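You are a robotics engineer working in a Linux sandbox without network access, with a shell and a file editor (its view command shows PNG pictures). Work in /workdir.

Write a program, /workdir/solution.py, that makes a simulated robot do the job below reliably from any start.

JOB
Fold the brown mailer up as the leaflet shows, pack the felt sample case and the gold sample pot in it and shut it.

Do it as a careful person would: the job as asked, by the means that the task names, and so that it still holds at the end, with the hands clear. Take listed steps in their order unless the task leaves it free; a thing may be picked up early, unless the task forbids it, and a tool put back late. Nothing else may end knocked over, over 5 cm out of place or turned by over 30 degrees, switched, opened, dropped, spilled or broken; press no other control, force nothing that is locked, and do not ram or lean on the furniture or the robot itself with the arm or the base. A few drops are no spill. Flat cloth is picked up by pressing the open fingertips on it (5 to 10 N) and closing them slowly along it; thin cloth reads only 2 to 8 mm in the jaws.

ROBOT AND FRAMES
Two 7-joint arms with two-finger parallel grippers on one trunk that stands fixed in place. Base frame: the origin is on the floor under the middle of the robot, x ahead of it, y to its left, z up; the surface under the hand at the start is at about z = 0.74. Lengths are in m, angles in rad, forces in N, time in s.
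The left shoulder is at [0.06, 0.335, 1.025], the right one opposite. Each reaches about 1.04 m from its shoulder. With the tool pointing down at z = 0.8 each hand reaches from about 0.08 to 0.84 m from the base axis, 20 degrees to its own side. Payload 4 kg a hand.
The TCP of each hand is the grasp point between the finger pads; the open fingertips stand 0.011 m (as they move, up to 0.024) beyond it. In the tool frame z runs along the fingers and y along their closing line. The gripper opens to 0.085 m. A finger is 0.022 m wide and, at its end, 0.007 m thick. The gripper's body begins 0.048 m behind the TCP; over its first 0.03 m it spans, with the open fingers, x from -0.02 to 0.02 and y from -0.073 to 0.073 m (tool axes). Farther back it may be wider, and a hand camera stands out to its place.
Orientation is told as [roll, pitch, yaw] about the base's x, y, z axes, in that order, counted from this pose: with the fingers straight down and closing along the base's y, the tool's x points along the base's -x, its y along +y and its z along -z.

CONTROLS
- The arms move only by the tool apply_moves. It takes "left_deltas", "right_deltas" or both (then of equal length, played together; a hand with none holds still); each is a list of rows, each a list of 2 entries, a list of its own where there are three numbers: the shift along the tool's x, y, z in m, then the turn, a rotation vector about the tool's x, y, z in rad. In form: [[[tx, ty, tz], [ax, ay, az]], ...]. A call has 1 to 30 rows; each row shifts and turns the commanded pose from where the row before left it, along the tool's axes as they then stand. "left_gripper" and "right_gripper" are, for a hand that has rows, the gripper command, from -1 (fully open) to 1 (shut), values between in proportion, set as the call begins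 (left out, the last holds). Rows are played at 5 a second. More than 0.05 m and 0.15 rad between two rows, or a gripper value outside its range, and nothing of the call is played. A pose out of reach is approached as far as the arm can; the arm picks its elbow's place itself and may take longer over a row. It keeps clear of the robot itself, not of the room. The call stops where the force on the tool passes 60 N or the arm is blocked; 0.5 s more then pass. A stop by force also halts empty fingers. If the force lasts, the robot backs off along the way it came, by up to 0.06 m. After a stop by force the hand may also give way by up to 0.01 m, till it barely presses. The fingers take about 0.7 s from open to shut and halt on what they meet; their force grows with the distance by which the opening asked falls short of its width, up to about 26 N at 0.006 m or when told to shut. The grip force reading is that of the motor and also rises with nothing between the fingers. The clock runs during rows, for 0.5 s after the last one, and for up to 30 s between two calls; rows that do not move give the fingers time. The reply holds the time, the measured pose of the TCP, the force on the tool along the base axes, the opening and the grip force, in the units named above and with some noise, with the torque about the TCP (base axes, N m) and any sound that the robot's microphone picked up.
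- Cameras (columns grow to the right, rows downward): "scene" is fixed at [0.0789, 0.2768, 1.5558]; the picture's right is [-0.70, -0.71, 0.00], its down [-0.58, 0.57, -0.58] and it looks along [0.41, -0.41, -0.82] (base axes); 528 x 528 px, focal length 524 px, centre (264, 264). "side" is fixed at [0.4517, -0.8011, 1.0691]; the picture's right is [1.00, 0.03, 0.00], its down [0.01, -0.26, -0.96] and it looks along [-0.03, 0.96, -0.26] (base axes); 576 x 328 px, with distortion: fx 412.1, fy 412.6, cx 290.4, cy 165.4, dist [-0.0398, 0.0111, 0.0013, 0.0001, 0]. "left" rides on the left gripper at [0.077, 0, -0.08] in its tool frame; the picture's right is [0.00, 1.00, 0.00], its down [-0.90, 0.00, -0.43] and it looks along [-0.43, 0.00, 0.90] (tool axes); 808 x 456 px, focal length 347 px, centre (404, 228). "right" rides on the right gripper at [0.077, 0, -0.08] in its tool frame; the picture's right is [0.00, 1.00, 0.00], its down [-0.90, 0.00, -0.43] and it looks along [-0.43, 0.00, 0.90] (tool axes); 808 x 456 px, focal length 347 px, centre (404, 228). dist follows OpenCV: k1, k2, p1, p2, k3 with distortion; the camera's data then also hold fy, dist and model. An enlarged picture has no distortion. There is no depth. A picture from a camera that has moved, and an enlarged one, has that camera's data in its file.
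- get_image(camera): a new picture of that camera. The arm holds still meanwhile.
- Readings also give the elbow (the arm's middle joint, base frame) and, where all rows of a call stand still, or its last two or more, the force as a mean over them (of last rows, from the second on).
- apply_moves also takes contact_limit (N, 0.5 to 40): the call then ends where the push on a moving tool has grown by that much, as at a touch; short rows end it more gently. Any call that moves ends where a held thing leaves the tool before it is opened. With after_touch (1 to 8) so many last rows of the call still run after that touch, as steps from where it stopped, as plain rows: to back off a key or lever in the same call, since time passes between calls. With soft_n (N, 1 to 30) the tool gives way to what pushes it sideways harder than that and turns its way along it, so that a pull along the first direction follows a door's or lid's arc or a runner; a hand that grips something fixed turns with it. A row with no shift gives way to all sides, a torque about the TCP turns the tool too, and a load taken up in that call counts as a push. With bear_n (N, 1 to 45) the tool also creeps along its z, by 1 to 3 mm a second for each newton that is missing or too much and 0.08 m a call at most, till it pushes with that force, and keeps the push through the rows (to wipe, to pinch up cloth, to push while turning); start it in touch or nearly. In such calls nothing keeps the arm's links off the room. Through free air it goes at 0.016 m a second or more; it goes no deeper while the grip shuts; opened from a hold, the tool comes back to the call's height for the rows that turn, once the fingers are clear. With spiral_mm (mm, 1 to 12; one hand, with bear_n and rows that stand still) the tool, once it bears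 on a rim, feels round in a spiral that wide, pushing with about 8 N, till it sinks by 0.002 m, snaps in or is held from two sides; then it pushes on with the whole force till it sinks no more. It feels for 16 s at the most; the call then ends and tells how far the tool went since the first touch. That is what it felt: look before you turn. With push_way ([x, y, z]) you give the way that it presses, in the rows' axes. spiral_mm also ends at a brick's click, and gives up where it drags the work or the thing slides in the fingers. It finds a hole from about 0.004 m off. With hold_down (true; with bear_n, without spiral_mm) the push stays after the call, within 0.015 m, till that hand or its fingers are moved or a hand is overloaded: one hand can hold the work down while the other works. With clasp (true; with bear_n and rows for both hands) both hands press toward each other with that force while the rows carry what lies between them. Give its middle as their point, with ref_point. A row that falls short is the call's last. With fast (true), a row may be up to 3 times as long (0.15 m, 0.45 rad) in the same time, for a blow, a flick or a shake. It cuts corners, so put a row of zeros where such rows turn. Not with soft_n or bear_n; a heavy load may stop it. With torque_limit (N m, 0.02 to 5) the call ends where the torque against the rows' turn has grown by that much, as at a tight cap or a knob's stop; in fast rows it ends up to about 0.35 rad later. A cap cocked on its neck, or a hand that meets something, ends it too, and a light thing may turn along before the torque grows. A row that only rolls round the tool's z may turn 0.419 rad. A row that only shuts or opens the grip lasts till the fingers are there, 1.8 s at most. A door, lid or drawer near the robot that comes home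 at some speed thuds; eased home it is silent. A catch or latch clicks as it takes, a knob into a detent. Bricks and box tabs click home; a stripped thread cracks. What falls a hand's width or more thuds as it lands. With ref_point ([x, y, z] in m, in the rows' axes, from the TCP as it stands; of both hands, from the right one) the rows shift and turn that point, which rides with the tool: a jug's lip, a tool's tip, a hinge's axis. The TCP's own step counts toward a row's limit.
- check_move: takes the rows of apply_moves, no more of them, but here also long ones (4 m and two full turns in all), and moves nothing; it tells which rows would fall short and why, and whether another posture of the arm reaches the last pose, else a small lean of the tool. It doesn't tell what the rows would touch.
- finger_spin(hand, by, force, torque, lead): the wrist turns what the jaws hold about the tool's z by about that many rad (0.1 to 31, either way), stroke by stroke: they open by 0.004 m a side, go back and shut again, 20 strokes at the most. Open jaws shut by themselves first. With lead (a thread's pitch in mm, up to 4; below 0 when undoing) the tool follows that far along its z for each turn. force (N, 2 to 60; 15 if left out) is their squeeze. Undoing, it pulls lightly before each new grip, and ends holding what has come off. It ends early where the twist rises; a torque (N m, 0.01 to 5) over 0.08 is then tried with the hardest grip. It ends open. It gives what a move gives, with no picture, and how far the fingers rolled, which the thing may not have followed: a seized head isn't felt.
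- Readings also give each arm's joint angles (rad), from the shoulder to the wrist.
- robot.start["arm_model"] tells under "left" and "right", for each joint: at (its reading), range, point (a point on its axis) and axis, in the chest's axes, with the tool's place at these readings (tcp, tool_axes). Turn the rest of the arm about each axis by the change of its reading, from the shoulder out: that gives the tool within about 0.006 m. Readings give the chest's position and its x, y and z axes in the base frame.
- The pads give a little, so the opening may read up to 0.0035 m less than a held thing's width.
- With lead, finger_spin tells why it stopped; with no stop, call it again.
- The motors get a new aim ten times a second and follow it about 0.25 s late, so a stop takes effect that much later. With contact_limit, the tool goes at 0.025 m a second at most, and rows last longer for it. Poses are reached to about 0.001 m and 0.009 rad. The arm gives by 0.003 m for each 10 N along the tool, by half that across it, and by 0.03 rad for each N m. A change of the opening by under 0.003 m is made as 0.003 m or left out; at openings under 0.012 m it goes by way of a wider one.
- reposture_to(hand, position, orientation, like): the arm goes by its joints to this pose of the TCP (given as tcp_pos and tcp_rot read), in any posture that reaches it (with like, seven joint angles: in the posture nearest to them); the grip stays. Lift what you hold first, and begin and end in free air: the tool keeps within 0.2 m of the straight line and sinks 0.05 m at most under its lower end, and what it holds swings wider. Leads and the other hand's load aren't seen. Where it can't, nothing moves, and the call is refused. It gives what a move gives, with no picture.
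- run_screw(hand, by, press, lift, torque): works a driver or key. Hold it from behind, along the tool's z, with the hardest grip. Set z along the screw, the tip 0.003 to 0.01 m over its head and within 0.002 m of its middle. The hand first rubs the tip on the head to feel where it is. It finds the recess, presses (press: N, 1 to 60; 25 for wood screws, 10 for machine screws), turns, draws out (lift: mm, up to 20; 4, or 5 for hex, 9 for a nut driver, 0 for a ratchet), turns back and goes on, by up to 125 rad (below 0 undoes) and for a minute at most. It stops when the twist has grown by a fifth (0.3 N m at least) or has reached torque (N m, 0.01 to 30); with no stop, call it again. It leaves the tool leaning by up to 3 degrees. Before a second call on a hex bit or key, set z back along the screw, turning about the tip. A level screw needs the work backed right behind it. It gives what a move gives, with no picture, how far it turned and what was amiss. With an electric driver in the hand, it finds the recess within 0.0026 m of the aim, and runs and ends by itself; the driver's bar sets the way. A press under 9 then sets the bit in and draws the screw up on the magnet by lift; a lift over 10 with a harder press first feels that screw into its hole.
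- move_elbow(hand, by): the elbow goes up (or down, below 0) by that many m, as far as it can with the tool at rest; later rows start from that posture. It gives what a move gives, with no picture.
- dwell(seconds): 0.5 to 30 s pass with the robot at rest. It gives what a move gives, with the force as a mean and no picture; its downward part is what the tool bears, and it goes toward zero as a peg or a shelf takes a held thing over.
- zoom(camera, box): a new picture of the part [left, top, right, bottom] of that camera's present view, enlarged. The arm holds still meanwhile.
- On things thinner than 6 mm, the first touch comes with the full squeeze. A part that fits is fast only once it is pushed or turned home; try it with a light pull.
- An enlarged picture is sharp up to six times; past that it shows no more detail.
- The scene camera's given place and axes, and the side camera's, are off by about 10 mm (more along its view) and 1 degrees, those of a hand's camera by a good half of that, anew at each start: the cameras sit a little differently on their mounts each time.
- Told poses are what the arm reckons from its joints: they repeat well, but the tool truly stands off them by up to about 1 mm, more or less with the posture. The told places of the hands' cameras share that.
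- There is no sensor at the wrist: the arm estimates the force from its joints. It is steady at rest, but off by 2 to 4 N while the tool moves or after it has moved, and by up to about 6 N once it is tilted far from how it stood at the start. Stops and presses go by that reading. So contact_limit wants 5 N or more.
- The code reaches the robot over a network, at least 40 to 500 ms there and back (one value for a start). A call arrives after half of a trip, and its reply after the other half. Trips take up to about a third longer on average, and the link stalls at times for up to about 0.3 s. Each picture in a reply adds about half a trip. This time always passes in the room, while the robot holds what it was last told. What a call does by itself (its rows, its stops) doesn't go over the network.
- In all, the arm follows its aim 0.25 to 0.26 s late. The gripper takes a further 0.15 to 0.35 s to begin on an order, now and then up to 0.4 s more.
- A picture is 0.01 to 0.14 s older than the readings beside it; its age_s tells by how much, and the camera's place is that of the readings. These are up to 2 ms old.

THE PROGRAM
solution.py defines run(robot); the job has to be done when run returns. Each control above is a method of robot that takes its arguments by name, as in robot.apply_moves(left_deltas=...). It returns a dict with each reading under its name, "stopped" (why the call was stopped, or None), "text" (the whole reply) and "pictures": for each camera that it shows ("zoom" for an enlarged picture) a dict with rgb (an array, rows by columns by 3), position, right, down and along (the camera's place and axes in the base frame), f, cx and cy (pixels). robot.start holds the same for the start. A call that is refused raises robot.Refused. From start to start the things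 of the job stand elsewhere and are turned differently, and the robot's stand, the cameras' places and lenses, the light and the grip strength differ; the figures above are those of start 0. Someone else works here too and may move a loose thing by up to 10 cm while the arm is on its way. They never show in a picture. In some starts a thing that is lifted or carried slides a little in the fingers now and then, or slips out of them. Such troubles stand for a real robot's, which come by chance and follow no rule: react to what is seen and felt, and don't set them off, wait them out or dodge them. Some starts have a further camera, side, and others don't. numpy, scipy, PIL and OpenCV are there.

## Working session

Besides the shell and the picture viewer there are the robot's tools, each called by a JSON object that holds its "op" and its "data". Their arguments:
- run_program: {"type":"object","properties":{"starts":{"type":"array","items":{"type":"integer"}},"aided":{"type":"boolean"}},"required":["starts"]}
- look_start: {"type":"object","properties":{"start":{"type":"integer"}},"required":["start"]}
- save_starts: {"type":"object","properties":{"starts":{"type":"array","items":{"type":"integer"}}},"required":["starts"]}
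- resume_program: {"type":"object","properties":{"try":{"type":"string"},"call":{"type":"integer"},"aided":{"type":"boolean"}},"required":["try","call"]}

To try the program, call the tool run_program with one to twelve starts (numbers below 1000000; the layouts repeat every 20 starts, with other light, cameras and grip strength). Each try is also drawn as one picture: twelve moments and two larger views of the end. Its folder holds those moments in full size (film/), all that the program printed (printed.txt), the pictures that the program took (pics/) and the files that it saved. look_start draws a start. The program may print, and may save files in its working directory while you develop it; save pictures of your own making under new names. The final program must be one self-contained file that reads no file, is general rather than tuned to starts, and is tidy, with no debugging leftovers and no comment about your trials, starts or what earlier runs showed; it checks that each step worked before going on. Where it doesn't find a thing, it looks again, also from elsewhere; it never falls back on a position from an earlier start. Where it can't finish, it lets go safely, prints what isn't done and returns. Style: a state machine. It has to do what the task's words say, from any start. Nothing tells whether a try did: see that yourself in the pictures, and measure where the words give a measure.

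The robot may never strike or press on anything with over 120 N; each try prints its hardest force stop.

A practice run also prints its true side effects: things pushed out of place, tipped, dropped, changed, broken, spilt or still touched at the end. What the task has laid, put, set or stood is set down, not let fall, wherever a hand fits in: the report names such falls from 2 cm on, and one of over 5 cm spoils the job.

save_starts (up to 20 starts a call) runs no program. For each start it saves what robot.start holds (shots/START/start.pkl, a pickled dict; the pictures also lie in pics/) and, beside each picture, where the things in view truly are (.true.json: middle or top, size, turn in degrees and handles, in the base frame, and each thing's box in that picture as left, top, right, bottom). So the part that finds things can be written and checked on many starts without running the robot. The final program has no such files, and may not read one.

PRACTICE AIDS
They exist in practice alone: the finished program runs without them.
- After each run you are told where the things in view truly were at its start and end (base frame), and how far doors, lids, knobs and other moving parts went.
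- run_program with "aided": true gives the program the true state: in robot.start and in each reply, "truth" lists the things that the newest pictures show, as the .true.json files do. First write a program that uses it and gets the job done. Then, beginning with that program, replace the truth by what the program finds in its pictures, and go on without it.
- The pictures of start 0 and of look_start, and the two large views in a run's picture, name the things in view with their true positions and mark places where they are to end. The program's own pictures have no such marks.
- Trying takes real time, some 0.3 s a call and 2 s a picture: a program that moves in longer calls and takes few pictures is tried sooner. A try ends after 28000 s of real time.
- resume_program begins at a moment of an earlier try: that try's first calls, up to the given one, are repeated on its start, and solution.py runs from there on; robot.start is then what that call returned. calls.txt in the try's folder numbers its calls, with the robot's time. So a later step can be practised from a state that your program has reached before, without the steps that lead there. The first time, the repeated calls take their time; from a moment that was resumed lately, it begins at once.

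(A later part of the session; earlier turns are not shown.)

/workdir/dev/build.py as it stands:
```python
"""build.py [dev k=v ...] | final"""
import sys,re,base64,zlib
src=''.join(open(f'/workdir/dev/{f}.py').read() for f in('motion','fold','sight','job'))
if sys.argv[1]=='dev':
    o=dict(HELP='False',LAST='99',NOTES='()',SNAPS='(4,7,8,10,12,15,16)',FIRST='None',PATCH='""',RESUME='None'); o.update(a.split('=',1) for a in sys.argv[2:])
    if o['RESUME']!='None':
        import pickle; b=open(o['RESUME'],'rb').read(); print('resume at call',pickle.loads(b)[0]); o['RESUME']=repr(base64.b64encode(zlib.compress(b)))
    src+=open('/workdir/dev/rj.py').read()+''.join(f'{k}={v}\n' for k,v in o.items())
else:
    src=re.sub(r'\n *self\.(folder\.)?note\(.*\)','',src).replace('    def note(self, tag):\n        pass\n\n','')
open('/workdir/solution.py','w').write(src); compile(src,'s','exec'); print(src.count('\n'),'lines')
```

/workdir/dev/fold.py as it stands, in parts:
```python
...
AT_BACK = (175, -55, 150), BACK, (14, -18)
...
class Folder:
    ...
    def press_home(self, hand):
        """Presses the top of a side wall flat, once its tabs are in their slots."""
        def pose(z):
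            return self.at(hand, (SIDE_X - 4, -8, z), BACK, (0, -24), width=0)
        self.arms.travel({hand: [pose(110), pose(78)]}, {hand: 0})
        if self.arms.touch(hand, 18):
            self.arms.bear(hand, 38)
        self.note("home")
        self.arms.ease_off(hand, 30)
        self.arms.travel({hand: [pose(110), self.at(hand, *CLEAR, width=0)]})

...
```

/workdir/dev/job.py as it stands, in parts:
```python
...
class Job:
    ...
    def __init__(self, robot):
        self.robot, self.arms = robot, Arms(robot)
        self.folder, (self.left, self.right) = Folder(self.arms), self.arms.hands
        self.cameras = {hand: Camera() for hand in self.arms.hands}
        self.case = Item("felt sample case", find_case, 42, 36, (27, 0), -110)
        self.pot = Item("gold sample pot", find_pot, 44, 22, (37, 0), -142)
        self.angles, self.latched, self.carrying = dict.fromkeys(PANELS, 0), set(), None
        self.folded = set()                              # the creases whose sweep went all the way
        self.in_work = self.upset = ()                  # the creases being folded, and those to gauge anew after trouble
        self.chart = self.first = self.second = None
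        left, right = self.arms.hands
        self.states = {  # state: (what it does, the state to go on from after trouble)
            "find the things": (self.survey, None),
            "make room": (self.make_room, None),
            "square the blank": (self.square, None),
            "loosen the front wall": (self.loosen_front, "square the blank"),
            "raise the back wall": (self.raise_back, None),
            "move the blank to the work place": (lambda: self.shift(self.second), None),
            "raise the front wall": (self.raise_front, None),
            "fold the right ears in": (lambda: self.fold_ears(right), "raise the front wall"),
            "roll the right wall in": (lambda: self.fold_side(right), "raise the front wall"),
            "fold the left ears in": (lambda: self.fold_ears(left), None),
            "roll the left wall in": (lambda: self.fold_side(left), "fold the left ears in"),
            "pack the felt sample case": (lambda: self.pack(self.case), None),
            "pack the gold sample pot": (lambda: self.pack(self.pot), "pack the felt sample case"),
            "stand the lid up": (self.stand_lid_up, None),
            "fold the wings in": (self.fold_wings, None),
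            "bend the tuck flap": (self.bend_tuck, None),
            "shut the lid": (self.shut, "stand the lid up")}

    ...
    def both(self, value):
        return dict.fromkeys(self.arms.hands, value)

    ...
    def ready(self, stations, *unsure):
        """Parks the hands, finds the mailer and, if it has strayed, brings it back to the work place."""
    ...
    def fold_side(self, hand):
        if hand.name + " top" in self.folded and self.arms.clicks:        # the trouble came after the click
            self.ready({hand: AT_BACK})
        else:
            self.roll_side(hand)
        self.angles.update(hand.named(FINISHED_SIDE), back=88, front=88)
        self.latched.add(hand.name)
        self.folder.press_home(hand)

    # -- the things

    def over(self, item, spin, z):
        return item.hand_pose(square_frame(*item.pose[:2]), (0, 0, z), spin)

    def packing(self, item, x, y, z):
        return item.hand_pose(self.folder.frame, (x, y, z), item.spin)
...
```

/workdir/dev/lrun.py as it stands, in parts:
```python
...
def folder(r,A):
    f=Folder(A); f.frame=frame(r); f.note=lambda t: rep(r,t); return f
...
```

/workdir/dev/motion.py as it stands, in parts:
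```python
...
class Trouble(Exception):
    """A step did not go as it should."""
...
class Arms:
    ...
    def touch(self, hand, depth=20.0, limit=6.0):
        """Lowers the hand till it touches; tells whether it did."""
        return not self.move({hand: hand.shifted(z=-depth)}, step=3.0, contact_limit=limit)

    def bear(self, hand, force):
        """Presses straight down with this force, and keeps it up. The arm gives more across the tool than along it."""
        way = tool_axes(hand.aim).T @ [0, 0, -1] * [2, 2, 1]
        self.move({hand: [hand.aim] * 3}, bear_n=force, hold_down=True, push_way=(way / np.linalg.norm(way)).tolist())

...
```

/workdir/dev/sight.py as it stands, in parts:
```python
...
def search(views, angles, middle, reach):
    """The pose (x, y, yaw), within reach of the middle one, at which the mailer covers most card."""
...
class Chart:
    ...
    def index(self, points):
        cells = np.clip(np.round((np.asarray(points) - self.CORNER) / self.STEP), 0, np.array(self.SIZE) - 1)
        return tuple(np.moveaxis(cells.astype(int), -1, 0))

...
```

```bash
cd /workdir; for d in runs/064_start70{2,6,9} runs/064_start71{4,6} runs/062_start6{00,10,11}; do echo $d; grep -E "^[0-9]+ |^  [a-z]" $d/log.txt | grep -v "  = " | python -c "
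import sys,re
last=None;o=[]
for l in sys.stdin:
    m=re.search(r'rtop(\d+)',l); n=re.search(r'#(\d+)',l)
    if m and n and int(m.group(1))>75 and m.group(1)!=last:
        last=m.group(1); o.append(l[:l.index('#')].strip()[:12]+'#'+n.group(1)+':'+last)
print('  ',' | '.join(o))"; done; sed -n 1,400p runs/066_start831/calls.txt | awk 'NR>300' | tr '\n' ';' | cut -c1-2500
```

```text
runs/064_start702
   open#235:88 | press#236:95 | shut#239:93 | home#248:95 | raised#306:86 | touch#339:87 | flat#458:86 | 14 the wings#470:85
runs/064_start706
   open#303:86 | press#304:95 | shut#307:93 | home#315:94 | 8 ight wall #319:93 | raised#373:86 | 14 the wings#536:84
runs/064_start709
   open#230:77 | press#231:80 | shut#234:79 | home#242:94 | 8 ight wall #246:95 | ear#270:94 | raised#301:89 | flat#433:88 | 14 the wings#467:87
runs/064_start714
   bent#200:76 | open#242:89 | press#243:95 | shut#246:93 | home#254:94 | raised#314:91 | flat#450:90 | 14 the wings#483:89
runs/064_start716
   open#229:91 | press#230:95 | home#241:94 | raised#301:89 | flat#446:88 | 14 the wings#479:87
runs/062_start600
   open#248:83 | press#249:95 | shut#252:93 | 8 ight wall #258:92 | raised#313:88 | wing#471:87 | 14 the wings#479:86
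runs/062_start610
   open#246:88 | press#247:95 | shut#250:93 | 8 ight wall #256:92 | raised#310:89 | flat#450:88 | 14 the wings#481:87
runs/062_start611
   open#254:88 | press#255:95 | shut#258:93 | 8 ight wall #264:92 | raised#321:87 | flat#471:86 | 14 the wings#485:85
301 563.1 s apply_moves;302 564.2 s apply_moves;303 566.4 s apply_moves;304 569.1 s apply_moves;305 570.6 s apply_moves;306 571.9 s apply_moves;307 573.0 s apply_moves;308 575.4 s apply_moves;309 577.0 s apply_moves;310 579.0 s apply_moves;311 580.7 s apply_moves;312 583.6 s apply_moves;313 584.7 s apply_moves;314 586.6 s apply_moves;315 589.1 s apply_moves;316 590.9 s apply_moves;317 592.8 s apply_moves;318 595.3 s apply_moves;319 596.8 s apply_moves;320 597.9 s apply_moves;321 599.1 s apply_moves;322 600.4 s apply_moves;323 601.9 s apply_moves;324 603.0 s apply_moves;325 604.6 s move_elbow;326 606.3 s apply_moves;327 608.2 s move_elbow;328 609.7 s apply_moves;329 611.5 s apply_moves;330 613.0 s apply_moves;331 614.3 s apply_moves;332 615.9 s apply_moves;333 617.5 s apply_moves;334 619.7 s apply_moves;335 621.9 s apply_moves;336 623.0 s apply_moves;337 625.1 s apply_moves;338 626.1 s apply_moves;339 628.4 s apply_moves;340 629.9 s apply_moves;341 631.9 s apply_moves;342 633.4 s apply_moves;343 634.7 s apply_moves;344 635.8 s apply_moves;345 636.8 s apply_moves;346 638.3 s apply_moves;347 640.2 s apply_moves;348 641.9 s apply_moves;349 643.9 s apply_moves;350 645.6 s apply_moves;351 648.0 s apply_moves;352 649.5 s apply_moves;353 650.5 s apply_moves;354 652.0 s apply_moves;355 653.5 s apply_moves;356 655.2 s apply_moves;357 657.5 s apply_moves;358 666.9 s reposture_to;359 668.8 s apply_moves;360 670.5 s apply_moves;361 672.4 s apply_moves;362 672.7 s get_image;363 673.4 s get_image;364 676.2 s apply_moves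;365 678.5 s apply_moves;366 680.0 s apply_moves;367 681.5 s apply_moves;368 682.6 s apply_moves;369 684.2 s apply_moves;370 685.7 s apply_moves;371 692.4 s apply_moves;372 693.7 s apply_moves;373 694.1 s get_image;374 694.7 s get_image;375 696.1 s get_image;376 696.8 s get_image;377 699.0 s apply_moves;378 700.9 s apply_moves;379 703.2 s apply_moves;380 704.7 s apply_moves;381 705.1 s get_image;382 706.6 s apply_moves;383 707.0 s get_image;384 709.5 s apply_moves;385 709.9 s get_image;386 712.4 s apply_moves;387 713.7 s apply_moves;388 715.8 s apply_moves;389 718.0 s apply_moves;390 720.7 s apply_moves;391 721.1 s get_image;392 721.7 s get_image;393 724.5 s apply_moves;394 726.0 s apply_moves;395 727.7 s apply_moves;396 729.7 s apply_moves;397 731.6 s apply_moves;398 732.9 s apply_moves;399 734.5 s apply_moves;400 736.3 s apply_moves;
```

```bash
cd /workdir; python - <<'E'
import sys; sys.path.insert(0,'dev'); from ed import *
sub('job','''            "pack the felt sample case": (lambda''','''            "press the right wall home": (self.press_right_wall, None),
            "pack the felt sample case": (lambda''')
sub('job','''        self.folder.press_home(hand)

''','''        self.folder.press_home(hand)

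    def press_right_wall(self):
        """Its tabs work up a little in their slots while the left wall is raised."""
        self.ready(self.both(AT_BACK))
        self.folder.press_home(self.right)

''')
E
python dev/build.py dev SNAPS='()'
```

```text
1834 lines
```

{"op": "run_program", "data": {"starts": [831,820], "aided": true}}

```text
start 831: the program ran to its end; ended at 986 s after 531 calls; force stops 0; side effects: none; picture: runs/067_start831/film.png
truly, at the start (base frame, m): brown mailer middle [0.409, 0.033, 0.741], turned -64.0 degrees; felt sample case middle [0.542, 0.312, 0.748], turned -83.0 degrees; brown mailer inside top [0.412, 0.035, 0.743], turned -64.0 degrees; gold sample pot middle [0.489, -0.285, 0.748], turned 68.0 degrees; brown mailer left lid wing middle [0.517, 0.201, 0.741], turned to 0.0 degrees (shut 90.0, open 0.0); brown mailer left back ear middle [0.434, 0.174, 0.741], turned to 0.0 degrees (shut 90.0, open 0.0); brown mailer lid middle [0.562, 0.108, 0.741], turned to -0.0 degrees (shut 90.0, open 0.0); brown mailer back wall middle [0.486, 0.071, 0.741], turned to -0.0 degrees (shut 90.0, open 0.0); brown mailer tuck flap middle [0.634, 0.143, 0.741], turned to -0.0 degrees (shut 90.0, open 0.0); brown mailer left outer wall middle [0.355, 0.144, 0.741], turned to -0.0 degrees (shut 90.0, open 0.0); brown mailer left wall top middle [0.34, 0.173, 0.741], turned to 0.0 degrees (shut 90.0, open 0.0); brown mailer left inner wall middle [0.326, 0.202, 0.741], turned to 0.0 degrees (shut 90.0, open 0.0); brown mailer right lid wing middle [0.608, 0.015, 0.741], turned to 0.0 degrees (shut 90.0, open 0.0); brown mailer right wall top middle [0.477, -0.107, 0.741], turned to 0.0 degrees (shut 90.0, open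 0.0); brown mailer right inner wall middle [0.491, -0.136, 0.741], turned to 0.0 degrees (shut 90.0, open 0.0); brown mailer right front ear middle [0.383, -0.107, 0.741], turned to -0.0 degrees (shut 90.0, open 0.0)
truly, at the end (base frame, m): brown mailer middle [0.436, -0.057, 0.741], turned -92.0 degrees; felt sample case middle [0.44, -0.028, 0.751], turned -162.0 degrees; brown mailer inside top [0.44, -0.057, 0.743], turned -92.0 degrees; gold sample pot middle [0.434, -0.095, 0.751], turned 88.0 degrees; brown mailer left wall top middle [0.439, 0.033, 0.801], turned to 90.1 degrees (shut 90.0, open 0.0); brown mailer right wall top middle [0.433, -0.147, 0.8], turned to 90.8 degrees (shut 90.0, open 0.0); brown mailer left outer wall middle [0.439, 0.037, 0.771], turned to 89.5 degrees (shut 90.0, open 0.0); brown mailer left lid wing middle [0.439, 0.023, 0.777], turned to 94.3 degrees (shut 90.0, open 0.0); brown mailer right outer wall middle [0.433, -0.15, 0.771], turned to 89.5 degrees (shut 90.0, open 0.0); brown mailer right lid wing middle [0.434, -0.138, 0.776], turned to 91.3 degrees (shut 90.0, open 0.0); brown mailer left inner wall middle [0.439, 0.03, 0.771], turned to 89.2 degrees (shut 90.0, open 0.0); brown mailer right inner wall middle [0.433, -0.143, 0.771], turned to 88.5 degrees (shut 90.0, open 0.0); brown mailer left back ear middle [0.47, 0.032, 0.769], turned to 89.5 degrees (shut 90.0, open 0.0); brown mailer left front ear middle [0.407, 0.034, 0.77], turned to 89.5 degrees (shut 90.0, open 0.0); brown mailer right front ear middle [0.401, -0.146, 0.77], turned to 89.5 degrees (shut 90.0, open 0.0); brown mailer right back ear middle [0.464, -0.148, 0.769], turned to 89.5 degrees (shut 90.0, open 0.0)
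truly, parts that move: brown mailer left lid wing turns from 90 (shut) to 0 (open) degrees: 0 at the start, -1.5 to 172 on the way, 94.3 at the end; brown mailer left back ear turns from 90 (shut) to 0 (open) degrees: 0 at the start, -71.1 to 133.5 on the way, 89.5 at the end; brown mailer lid turns from 90 (shut) to 0 (open) degrees: -0 at the start, -24.1 to 91.3 on the way, 91.3 at the end; brown mailer back wall turns from 90 (shut) to 0 (open) degrees: -0 at the start, -0 to 161.9 on the way, 91.1 at the end; brown mailer tuck flap turns from 90 (shut) to 0 (open) degrees: -0 at the start, -27.3 to 116.5 on the way, 88.3 at the end; brown mailer left outer wall turns from 90 (shut) to 0 (open) degrees: -0 at the start, -0.5 to 90.4 on the way, 89.5 at the end; brown mailer left wall top turns from 90 (shut) to 0 (open) degrees: 0 at the start, -3.7 to 97.9 on the way, 90.1 at the end; brown mailer left inner wall turns from 90 (shut) to 0 (open) degrees: 0 at the start, -13 to 109.8 on the way, 89.2 at the end
Done: the mailer is folded, packed and shut.

start 820: the program ran to its end; ended at 863 s after 584 calls; force stops 1, the hardest at 60 N; side effects: none; picture: runs/067_start820/film.png
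truly, at the start (base frame, m): brown mailer middle [0.378, -0.091, 0.741], turned -81.0 degrees; felt sample case middle [0.473, 0.232, 0.748], turned 121.0 degrees; brown mailer inside top [0.382, -0.091, 0.743], turned -81.0 degrees; gold sample pot middle [0.528, -0.282, 0.748], turned -175.0 degrees; brown mailer right back ear middle [0.48, -0.191, 0.741], turned to 0.0 degrees (shut 90.0, open 0.0); brown mailer right lid wing middle [0.564, -0.166, 0.741], turned to 0.0 degrees (shut 90.0, open 0.0); brown mailer right inner wall middle [0.409, -0.277, 0.741], turned to 0.0 degrees (shut 90.0, open 0.0); brown mailer right wall top middle [0.403, -0.245, 0.741], turned to 0.0 degrees (shut 90.0, open 0.0); brown mailer right outer wall middle [0.398, -0.213, 0.741], turned to -0.0 degrees (shut 90.0, open 0.0); brown mailer left lid wing middle [0.53, 0.039, 0.741], turned to 0.0 degrees (shut 90.0, open 0.0); brown mailer left back ear middle [0.443, 0.036, 0.741], turned to 0.0 degrees (shut 90.0, open 0.0); brown mailer back wall middle [0.463, -0.077, 0.741], turned to -0.0 degrees (shut 90.0, open 0.0); brown mailer lid middle [0.546, -0.064, 0.741], turned to -0.0 degrees (shut 90.0, open 0.0); brown mailer left inner wall middle [0.347, 0.094, 0.741], turned to 0.0 degrees (shut 90.0, open 0.0); brown mailer left wall top middle [0.352, 0.062, 0.741], turned to 0.0 degrees (shut 90.0, open 0.0); brown mailer right front ear middle [0.313, -0.218, 0.741], turned to -0.0 degrees (shut 90.0, open 0.0)
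truly, at the end (base frame, m): brown mailer middle [0.441, -0.06, 0.741], turned -92.0 degrees; brown mailer inside top [0.445, -0.06, 0.743], turned -92.0 degrees; gold sample pot middle [0.441, -0.097, 0.751], turned -136.0 degrees; brown mailer left wall top middle [0.444, 0.03, 0.801], turned to 90.0 degrees (shut 90.0, open 0.0); brown mailer right wall top middle [0.439, -0.15, 0.8], turned to 91.1 degrees (shut 90.0, open 0.0); brown mailer left outer wall middle [0.444, 0.034, 0.771], turned to 89.5 degrees (shut 90.0, open 0.0); brown mailer left lid wing middle [0.444, 0.021, 0.777], turned to 92.7 degrees (shut 90.0, open 0.0); brown mailer right outer wall middle [0.439, -0.153, 0.771], turned to 89.5 degrees (shut 90.0, open 0.0); brown mailer right lid wing middle [0.439, -0.142, 0.776], turned to 90.4 degrees (shut 90.0, open 0.0); brown mailer left inner wall middle [0.444, 0.027, 0.772], turned to 89.3 degrees (shut 90.0, open 0.0); brown mailer right inner wall middle [0.439, -0.146, 0.771], turned to 88.3 degrees (shut 90.0, open 0.0); brown mailer left back ear middle [0.475, 0.029, 0.769], turned to 89.5 degrees (shut 90.0, open 0.0); brown mailer lid middle [0.441, -0.06, 0.798], turned to 91.2 degrees (shut 90.0, open 0.0); brown mailer back wall middle [0.497, -0.061, 0.771], turned to 91.2 degrees (shut 90.0, open 0.0); brown mailer front wall middle [0.384, -0.058, 0.771], turned to 89.2 degrees (shut 90.0, open 0.0); brown mailer tuck flap middle [0.387, -0.058, 0.77], turned to 88.4 degrees (shut 90.0, open 0.0)
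truly, parts that move: brown mailer right back ear turns from 90 (shut) to 0 (open) degrees: 0 at the start, -70.2 to 129.2 on the way, 89.5 at the end; brown mailer right lid wing turns from 90 (shut) to 0 (open) degrees: 0 at the start, 0 to 172 on the way, 90.4 at the end; brown mailer right inner wall turns from 90 (shut) to 0 (open) degrees: 0 at the start, -13.8 to 118.3 on the way, 88.3 at the end; brown mailer right wall top turns from 90 (shut) to 0 (open) degrees: 0 at the start, -3.4 to 95 on the way, 91.1 at the end; brown mailer right outer wall turns from 90 (shut) to 0 (open) degrees: -0 at the start, -0.1 to 90.5 on the way, 89.5 at the end; brown mailer left lid wing turns from 90 (shut) to 0 (open) degrees: 0 at the start, -1.2 to 172 on the way, 92.7 at the end; brown mailer left back ear turns from 90 (shut) to 0 (open) degrees: 0 at the start, -70.2 to 133 on the way, 89.5 at the end; brown mailer back wall turns from 90 (shut) to 0 (open) degrees: -0 at the start, -0 to 161.9 on the way, 91.2 at the end
Trouble at 'press the right wall home': stopped in row 3 (right hand): the force on the tool passed its limit at 60 N (the readings are from after the stop); the commanded pose is now the measured one
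Done: the mailer is folded, packed and shut.
```

```bash
cd /workdir; grep -n -B8 -A8 "TROUBLE" runs/067_start820/log.txt | cut -c1-250; grep -E "spot|^1[0-9] " runs/067_start820/log.txt | cut -c1-170 | tail -22; echo; grep -h "  home " runs/06[247]_start*/log.txt | grep -v "lid9" | sed -E 's/.* (L\[[^ ]*) (R\[[^ ]*) .*q6 \[[^]]*\]/\1 \2/' | head -40
```

```text
127-  = press  top90.8 in89.6 tabx86.8 z0.5 f89.0 b88.8 tilt0 edge(88.8,59.2) F[1, 10, 37] w14.7 clicks2
128-  shut     #384 t573 [451 -54] -91.0 0 front89 back89 tuck3 rtop91 rin88 lfe90 lbe90 lout90 ltop91 lin89 L[1,1,1]w10 R[-1,2,1]w0 E166 q6 [-0.5  0.7]
129-  = shut   top91.2 in89.3 tabx86.9 z0.5 f89.1 b89.0 tilt0 edge(89.1,79.8) F[-1, 2, 1] w9.7 clicks2
130-  home     #391 t583 [451 -54] -91.0 0 front89 back89 tuck3 rtop91 lfe90 lbe90 lout90 ltop94 lin86 L[3,0,25]w0 R[-2,2,0]w0 E316 q6 [-0.6  1.1] missl[0,-2,-3,0,-1,0]
131-10 left wall in #394 t586 [446 -48] -90.0 0 front89 back89 tuck3 rfe90 rbe90 rout90 rtop91 rin88 ltop93 L[0,-1,0]w0 R[-2,2,1]w0 E316 q6 [-0.6  1.1]
132-  # 396 repost l E 291 [ 1.   0.1  0.6  2.4  0.   0.3 -0.5]
133-    see #401 True 1 [ 0.4 -0.  -0.3] n245 e0.0 b0.000 d0.2 0.7s
134-  # 404 stopped in row 3 (right hand): the force on the tool passed its limit at 60 N (the readings are from after the stop); the commanded pose is now the measured one
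135:TROUBLE stopped in row 3 (right hand): the force on the tool passed its limit at 60 N (the readings are from after the stop); the commanded pose is now the measured one
136-trouble    #406 t609 [444 -54] -90.0 0 front89 back89 tuck3 rfe90 rbe90 rout90 rtop95 rin85 ltop93 L[-2,-1,0]w0 R[-3,1,5]w0 E344 q6 [-0.3  0.1]
137-    q [ 0.7  0.2  0.2  2.3 -0.3  0.3 -0.2] [ 0.9  0.5  0.3  2.3  1.5  0.1 -2.1]
138-  # 410 move_e l E 356 [ 0.7 -0.1  0.2  2.1 -0.1  0.7 -0.4]
139-    see #417 True 1 [ 0.  -0.1 -0.1] n244 e0.0 b0.001 d0.2 1.4s
140-  home     #420 t628 [444 -54] -90.0 0 front89 back89 tuck3 rfe90 rbe90 rout90 rtop94 rin86 ltop93 L[0,1,2]w0 R[2,-6,35]w0 E356 q6 [0.3 0. ]
141-11 ht wall home #423 t631 [439 -56] -91.0 0 rfe90 rbe90 rout90 rtop93 rin86 lfe90 lbe90 lout90 ltop93 lin86 L[0,1,2]w0 R[-2,1,0]w0 E300 q6 [0.3 0.1]
142-    see #426 True 1 [ 0.1  0.  -0.1] n242 e0.0 b0.000 d0.2 0.7s
143-    spot case True [478.4 244.7 121.2] [480. 245. 748.] 121.0 0
    spot  pot True [ 527.2 -282.6    0. ] [ 528. -282.  748.] -175.0 0
    spot  pot True [ 502.  -328.7    0. ] [ 503. -330.  748.] -173.0 0
    spot  pot True [ 502.3 -330.     0. ] [ 503. -330.  748.] -173.0 0
    spot  pot True [ 500.1 -329.     0. ] [ 501. -329.  748.] -173.0 0
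    spot case True [472.4 231.7 121.5] [473. 232. 748.] 121.0 0
    spot case True [479.1 245.1 121.4] [480. 245. 748.] 121.0 0
    spot case True [478.4 244.2 121.2] [480. 245. 748.] 121.0 0
    spot  pot True [ 500.3 -329.     0. ] [ 501. -329.  748.] -173.0 0
10 left wall in #394 t586 [446 -48] -90.0 0 front89 back89 tuck3 rfe90 rbe90 rout90 rtop91 rin88 ltop93 L[0,-1,0]w0 R[-2,2,1]w0 E316 q6 [-0.6  1.1]
11 ht wall home #423 t631 [439 -56] -91.0 0 rfe90 rbe90 rout90 rtop93 rin86 lfe90 lbe90 lout90 ltop93 lin86 L[0,1,2]w0 R[-2,1,0]w0 E300 q6 [0.3 0.1]
    spot case True [478.4 244.7 121.2] [480. 245. 748.] 121.0 0
    spot case True [479.2 245.1 121.1] [480. 245. 748.] 121.0 0
    spot case True [438.4 -29.3  18.8] [439. -30. 751.] 19.0 0
12  sample case #452 t664 [439 -56] -91.0 0 front89 back89 tuck3 rtop93 lfe90 lbe90 lout90 ltop93 lin86 L[1,-2,0]w76 R[-1,0,-1]w0 E275 q6 [0.4 0.4]
    spot  pot True [ 501.3 -329.3    0. ] [ 501. -329.  748.] -173.0 0
    spot  pot True [ 500.3 -329.5    0. ] [ 501. -329.  748.] -173.0 0
    spot  pot True [438.  -95.8   0. ] [438. -93. 752.] -136.0 0
13 d sample pot #481 t702 [439 -56] -91.0 0 front89 back89 tuck3 rfe90 rbe90 rout90 rtop93 rin86 ltop93 L[1,0,2]w76 R[-1,0,0]w76 E296 q6 [0.3 0.4]
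14 d the lid up #488 t711 [443 -57] -91.0 0 rfe90 rout90 rtop93 rin86 lfe90 lout90 ltop93 lin86 L[-1,0,1]w85 R[0,2,0]w85 E294 q6 [0.7 0.9]
15 the wings in #531 t778 [444 -59] -92.0 0 rbe90 rwing90 rout90 rtop91 rin88 lfe90 lwing93 lout90 ltop91 lin88 L[-1,0,0]w85 R[-2,2,-1]w85 E295 q6 [ 0.9 -0.2]
16 he tuck flap #553 t814 [443 -61] -92.0 0 lid-7 tuck44 rfe90 rbe90 rwing90 rout90 rtop91 rin88 lwing93 lout90 ltop90 lin89 L[-1,0,0]w85 R[0,1,0]w85 E240 q6 [0.1 0. ]
17 shut the lid #584 t863 [441 -60] -92.0 0 lid91 rfe90 rbe90 rwing90 rout90 rtop91 rin88 lfe90 lbe90 lwing93 lout90 ltop90 lin89 L[-1,1,1]w85 R[0,0,0]w85 E234 q6 [1.2 1.

L[-2,0,-1]w0 R[4,2,6]w0 missr[-3,2,-7,0,-1,0]
L[2,5,27]w0 R[0,0,0]w0
L[-1,0,-2]w0 R[0,-1,34]w0
L[3,3,30]w0 R[-1,1,-1]w0
L[0,0,1]w0 R[3,1,31]w0 missr[0,2,-3,0,-1,0]
L[4,0,24]w0 R[2,1,2]w0 missl[-1,-2,-4,0,-1,0]
L[-1,-2,2]w0 R[2,-1,29]w0 missr[0,1,-4,0,-1,0]
L[2,2,27]w0 R[-2,1,0]w0 missl[0,-2,-3,0,-1,0]
L[0,0,0]w0 R[3,1,30]w0 missr[0,2,-3,0,-1,0]
L[3,4,29]w0 R[-1,2,-3]w0
L[1,0,-1]w0 R[1,-3,35]w0
L[4,2,30]w0 R[0,-1,-1]w0
L[-1,1,-2]w0 R[0,2,27]w0 missr[0,1,-4,0,-1,0]
L[3,0,25]w0 R[-2,2,0]w0 missl[0,-2,-3,0,-1,0]
L[0,1,2]w0 R[2,-6,35]w0
L[1,-2,-1]w0 R[0,-6,35]w0
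L[4,1,31]w0 R[1,-2,1]w0
L[1,-2,0]w0 R[1,-6,41]w0
```

```bash
cd /workdir; python - <<'E'
import sys; sys.path.insert(0,'dev'); from ed import *
sub('fold','''        if self.arms.touch(hand, 18):
            self.arms.bear(hand, 38)
''','''        if not self.arms.touch(hand, 18):
            raise Trouble("the fingers do not find the side wall's top")
        for force in 18, 27, 35:
            self.arms.bear(hand, force)
''')
E
grep -n -A14 "def press_home" dev/fold.py; grep -h -B3 "  home " runs/064_start702/log.txt | head -8 | cut -c1-200
```

```text
374:    def press_home(self, hand):
375-        """Presses the top of a side wall flat, once its tabs are in their slots."""
376-        def pose(z):
377-            return self.at(hand, (SIDE_X - 4, -8, z), BACK, (0, -24), width=0)
378-        self.arms.travel({hand: [pose(110), pose(78)]}, {hand: 0})
379-        if not self.arms.touch(hand, 18):
380-            raise Trouble("the fingers do not find the side wall's top")
381-        for force in 18, 27, 35:
382-            self.arms.bear(hand, force)
383-        self.note("home")
384-        self.arms.ease_off(hand, 30)
385-        self.arms.travel({hand: [pose(110), self.at(hand, *CLEAR, width=0)]})
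386-
387-    def clamp(self, hand):
388-        """Holds the tray by a side wall."""
  shut     #239 t415 [445 -57] -90.0 0 front88 back90 tuck4 rfe90 rbe90 rout90 rtop93 rin88 lfe-36 lbe-33 L[-1,-1,-3]w0 R[0,-2,1]w10 E203 q6 [-0.7 -0.4]
  = shut   top92.8 in87.7 tabx86.9 z0.3 f87.9 b90.5 tilt0 edge(87.0,83.2) F[-1, -1, -3] w9.7 clicks2
  # 241 move_e l E 260 [ 0.3  0.6 -0.5  1.9  0.2  0.2  2.3]
  home     #248 t432 [444 -61] -89.0 0 front88 back90 tuck4 rfe90 rbe90 rout90 rtop95 rin86 lfe-36 lbe-33 L[-2,0,-1]w0 R[4,2,6]w0 E327 q6 [ 0.2 -0.4] missr[-3,2,-7,0,-1,0]
--
  = press  top84.3 in96.1 tabx86.9 z1.3 f88.9 b88.8 tilt0 edge(90.8,59.0) F[4, 5, 39] w14.4 clicks2
  shut     #346 t612 [442 -65] -90.0 0 front89 back89 tuck3 rtop87 rin92 lfe90 lbe90 lout90 ltop86 lin95 L[-1,0,-3]w10 R[0,-2,1]w0 E119 q6 [-0.3  0.8]
  = shut   top85.8 in94.6 tabx86.8 z1.1 f89.2 b89.1 tilt0 edge(92.2,80.2) F[0, -2, 1] w9.7 clicks2
```

```bash
cd /workdir; python - <<'E'
import sys; sys.path.insert(0,'dev'); from ed import *
sub('fold','if not self.arms.touch(hand, 18):\n            raise Trouble("the fingers do not find the side','if not self.arms.touch(hand, 24):\n            raise Trouble("the fingers do not find the side')
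E
python dev/build.py final; cp solution.py dev/final_v2.py; diff dev/final_v1.py solution.py
```

```text
1686 lines
639,640c639,642
<         if self.arms.touch(hand, 18):
<             self.arms.bear(hand, 38)
---
>         if not self.arms.touch(hand, 24):
>             raise Trouble("the fingers do not find the side wall's top")
>         for force in 18, 27, 35:
>             self.arms.bear(hand, force)
1170a1173
>             "press the right wall home": (self.press_right_wall, None),
1482a1486,1490
> 
>     def press_right_wall(self):
>         """Its tabs work up a little in their slots while the left wall is raised."""
>         self.ready(self.both(AT_BACK))
>         self.folder.press_home(self.right)
```

{"op": "run_program", "data": {"starts": [902,903,906,907,910,912,914,917,918,919], "aided": false}}

```text
start 902: the program ran to its end; ended at 1114 s after 668 calls; force stops 5, the hardest at 60 N; side effects: none; picture: runs/068_start902/film.png
truly, at the start (base frame, m): brown mailer middle [0.383, 0.05, 0.741], turned -116.0 degrees; felt sample case middle [0.542, 0.289, 0.748], turned 125.0 degrees; brown mailer inside top [0.387, 0.049, 0.743], turned -116.0 degrees; gold sample pot middle [0.633, -0.181, 0.748], turned 118.0 degrees; brown mailer right lid wing middle [0.493, -0.117, 0.741], turned to 0.0 degrees (shut 90.0, open 0.0); brown mailer right back ear middle [0.41, -0.09, 0.741], turned to 0.0 degrees (shut 90.0, open 0.0); brown mailer tuck flap middle [0.61, -0.058, 0.741], turned to -0.0 degrees (shut 90.0, open 0.0); brown mailer lid middle [0.537, -0.023, 0.741], turned to -0.0 degrees (shut 90.0, open 0.0); brown mailer back wall middle [0.461, 0.013, 0.741], turned to -0.0 degrees (shut 90.0, open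 0.0); brown mailer right outer wall middle [0.33, -0.061, 0.741], turned to -0.0 degrees (shut 90.0, open 0.0); brown mailer right wall top middle [0.316, -0.09, 0.741], turned to 0.0 degrees (shut 90.0, open 0.0); brown mailer right inner wall middle [0.302, -0.119, 0.741], turned to 0.0 degrees (shut 90.0, open 0.0); brown mailer left inner wall middle [0.465, 0.22, 0.741], turned to 0.0 degrees (shut 90.0, open 0.0); brown mailer left lid wing middle [0.582, 0.07, 0.741], turned to 0.0 degrees (shut 90.0, open 0.0); brown mailer left wall top middle [0.451, 0.191, 0.741], turned to 0.0 degrees (shut 90.0, open 0.0); mailer leaflet middle [0.797, 0.026, 0.873], turned -87.0 degrees
truly, at the end (base frame, m): brown mailer middle [0.443, -0.063, 0.741], turned -89.0 degrees; felt sample case middle [0.442, -0.036, 0.751], turned 21.0 degrees; brown mailer inside top [0.447, -0.063, 0.743], turned -89.0 degrees; gold sample pot middle [0.445, -0.099, 0.751], turned 142.0 degrees; brown mailer left wall top middle [0.442, 0.027, 0.8], turned to 90.9 degrees (shut 90.0, open 0.0); brown mailer right wall top middle [0.444, -0.153, 0.8], turned to 90.7 degrees (shut 90.0, open 0.0); brown mailer left outer wall middle [0.442, 0.03, 0.771], turned to 89.5 degrees (shut 90.0, open 0.0); brown mailer left lid wing middle [0.443, 0.018, 0.777], turned to 93.6 degrees (shut 90.0, open 0.0); brown mailer right outer wall middle [0.444, -0.157, 0.771], turned to 89.5 degrees (shut 90.0, open 0.0); brown mailer right lid wing middle [0.444, -0.145, 0.776], turned to 90.7 degrees (shut 90.0, open 0.0); brown mailer left inner wall middle [0.442, 0.023, 0.771], turned to 88.4 degrees (shut 90.0, open 0.0); brown mailer left back ear middle [0.473, 0.027, 0.769], turned to 89.5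 degrees (shut 90.0, open 0.0); brown mailer right inner wall middle [0.444, -0.149, 0.771], turned to 88.6 degrees (shut 90.0, open 0.0); brown mailer left front ear middle [0.41, 0.027, 0.77], turned to 89.5 degrees (shut 90.0, open 0.0); brown mailer right front ear middle [0.412, -0.154, 0.77], turned to 89.5 degrees (shut 90.0, open 0.0); brown mailer right back ear middle [0.475, -0.153, 0.769], turned to 89.5 degrees (shut 90.0, open 0.0)
truly, parts that move: brown mailer right lid wing turns from 90 (shut) to 0 (open) degrees: 0 at the start, 0 to 172 on the way, 90.7 at the end; brown mailer right back ear turns from 90 (shut) to 0 (open) degrees: 0 at the start, -77.4 to 131.4 on the way, 89.5 at the end; brown mailer tuck flap turns from 90 (shut) to 0 (open) degrees: -0 at the start, -28.7 to 117 on the way, 88.3 at the end; brown mailer lid turns from 90 (shut) to 0 (open) degrees: -0 at the start, -23.5 to 91.3 on the way, 91.3 at the end; brown mailer back wall turns from 90 (shut) to 0 (open) degrees: -0 at the start, -0 to 163 on the way, 91.2 at the end; brown mailer right outer wall turns from 90 (shut) to 0 (open) degrees: -0 at the start, -0.1 to 90.4 on the way, 89.5 at the end; brown mailer right wall top turns from 90 (shut) to 0 (open) degrees: 0 at the start, -3.4 to 95.2 on the way, 90.7 at the end; brown mailer right inner wall turns from 90 (shut) to 0 (open) degrees: 0 at the start, -13.9 to 114.4 on the way, 88.6 at the end
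Trouble at 'roll the right wall in': stopped in row 3 (right hand): the force on the tool passed its limit at 60 N (the readings are from after the stop); the commanded pose is now the measured one
Trouble at 'roll the right wall in': stopped in row 3 (right hand): the force on the tool passed its limit at 60 N (the readings are from after the stop); the commanded pose is now the measured one
Trouble at 'roll the right wall in': stopped in row 3 (right hand): the force on the tool passed its limit at 60 N (the readings are from after the stop); the commanded pose is now the measured one
Trouble at 'press the right wall home': stopped in row 3 (right hand): the force on the tool passed its limit at 60 N (the readings are from after the stop); the commanded pose is now the measured one
Trouble at 'press the right wall home': stopped in row 3 (right hand): the force on the tool passed its limit at 60 N (the readings are from after the stop); the commanded pose is now the measured one
Done: the mailer is folded, packed and shut.

start 903: the program ran to its end; ended at 698 s after 460 calls; force stops 1, the hardest at 60 N; side effects: none; picture: runs/068_start903/film.png
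truly, at the start (base frame, m): brown mailer middle [0.463, 0.006, 0.741], turned -64.0 degrees; felt sample case middle [0.538, 0.293, 0.748], turned -128.0 degrees; brown mailer inside top [0.466, 0.008, 0.743], turned -64.0 degrees; gold sample pot middle [0.429, -0.277, 0.748], turned 36.0 degrees; brown mailer right inner wall middle [0.547, -0.162, 0.741], turned to 0.0 degrees (shut 90.0, open 0.0); brown mailer right wall top middle [0.532, -0.133, 0.741], turned to 0.0 degrees (shut 90.0, open 0.0); brown mailer left back ear middle [0.487, 0.147, 0.741], turned to 0.0 degrees (shut 90.0, open 0.0); brown mailer right outer wall middle [0.517, -0.104, 0.741], turned to -0.0 degrees (shut 90.0, open 0.0); brown mailer left lid wing middle [0.57, 0.175, 0.741], turned to 0.0 degrees (shut 90.0, open 0.0); brown mailer right front ear middle [0.438, -0.134, 0.741], turned to -0.0 degrees (shut 90.0, open 0.0); brown mailer left inner wall middle [0.379, 0.175, 0.741], turned to 0.0 degrees (shut 90.0, open 0.0); brown mailer left wall top middle [0.393, 0.146, 0.741], turned to 0.0 degrees (shut 90.0, open 0.0); brown mailer left outer wall middle [0.408, 0.116, 0.741], turned to -0.0 degrees (shut 90.0, open 0.0); brown mailer right back ear middle [0.59, -0.059, 0.741], turned to 0.0 degrees (shut 90.0, open 0.0); brown mailer back wall middle [0.54, 0.045, 0.741], turned to -0.0 degrees (shut 90.0, open 0.0); brown mailer lid middle [0.615, 0.082, 0.741], turned to -0.0 degrees (shut 90.0, open 0.0)
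truly, at the end (base frame, m): brown mailer middle [0.43, -0.076, 0.742], turned -88.0 degrees; felt sample case middle [0.538, 0.293, 0.748], turned -128.0 degrees; brown mailer inside top [0.434, -0.076, 0.743], turned -88.0 degrees; gold sample pot middle [0.395, -0.319, 0.748], turned 36.0 degrees; brown mailer left lid wing middle [0.485, 0.029, 0.856], turned to -1.4 degrees (shut 90.0, open 0.0); brown mailer right lid wing middle [0.492, -0.178, 0.856], turned to 0.5 degrees (shut 90.0, open 0.0); brown mailer tuck flap middle [0.489, -0.074, 0.936], turned to 2.8 degrees (shut 90.0, open 0.0); brown mailer left wall top middle [0.426, 0.014, 0.8], turned to 92.9 degrees (shut 90.0, open 0.0); brown mailer right wall top middle [0.433, -0.167, 0.8], turned to 95.0 degrees (shut 90.0, open 0.0); brown mailer right front ear middle [0.401, -0.168, 0.77], turned to 89.5 degrees (shut 90.0, open 0.0); brown mailer left front ear middle [0.394, 0.012, 0.77], turned to 89.5 degrees (shut 90.0, open 0.0); brown mailer left outer wall middle [0.426, 0.017, 0.771], turned to 89.5 degrees (shut 90.0, open 0.0); brown mailer right outer wall middle [0.433, -0.17, 0.771], turned to 89.6 degrees (shut 90.0, open 0.0); brown mailer left inner wall middle [0.426, 0.01, 0.771], turned to 86.3 degrees (shut 90.0, open 0.0); brown mailer right inner wall middle [0.433, -0.163, 0.771], turned to 85.4 degrees (shut 90.0, open 0.0); brown mailer lid middle [0.488, -0.074, 0.855], turned to -0.8 degrees (shut 90.0, open 0.0)
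truly, parts that move: brown mailer right inner wall turns from 90 (shut) to 0 (open) degrees: 0 at the start, -13.5 to 118.8 on the way, 85.4 at the end; brown mailer right wall top turns from 90 (shut) to 0 (open) degrees: 0 at the start, -3.4 to 95.2 on the way, 95 at the end; brown mailer left back ear turns from 90 (shut) to 0 (open) degrees: 0 at the start, -71.5 to 134.6 on the way, 89.5 at the end; brown mailer right outer wall turns from 90 (shut) to 0 (open) degrees: -0 at the start, -0.1 to 90.8 on the way, 89.6 at the end; brown mailer left lid wing turns from 90 (shut) to 0 (open) degrees: 0 at the start, -1.5 to 0.1 on the way, -1.4 at the end; brown mailer right front ear turns from 90 (shut) to 0 (open) degrees: -0 at the start, -78.6 to 138 on the way, 89.5 at the end; brown mailer left inner wall turns from 90 (shut) to 0 (open) degrees: 0 at the start, -12.6 to 108.6 on the way, 86.3 at the end; brown mailer left wall top turns from 90 (shut) to 0 (open) degrees: 0 at the start, -3.4 to 98.1 on the way, 92.9 at the end
Trouble at 'roll the right wall in': stopped in row 3 (right hand): the force on the tool passed its limit at 60 N (the readings are from after the stop); the commanded pose is now the measured one
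Trouble at 'pack the felt sample case': the right hand does not reach
Trouble at 'pack the felt sample case': the right hand does not reach
Trouble at 'pack the felt sample case': the right hand does not reach
Trouble at 'pack the felt sample case': the right hand does not reach
Trouble at 'pack the felt sample case': the right hand does not reach
Not done: pack the felt sample case, pack the gold sample pot, stand the lid up, fold the wings in, bend the tuck flap, shut the lid.

start 906: the program ran to its end; ended at 1083 s after 619 calls; force stops 1, the hardest at 60 N; side effects: none; picture: runs/068_start906/film.png
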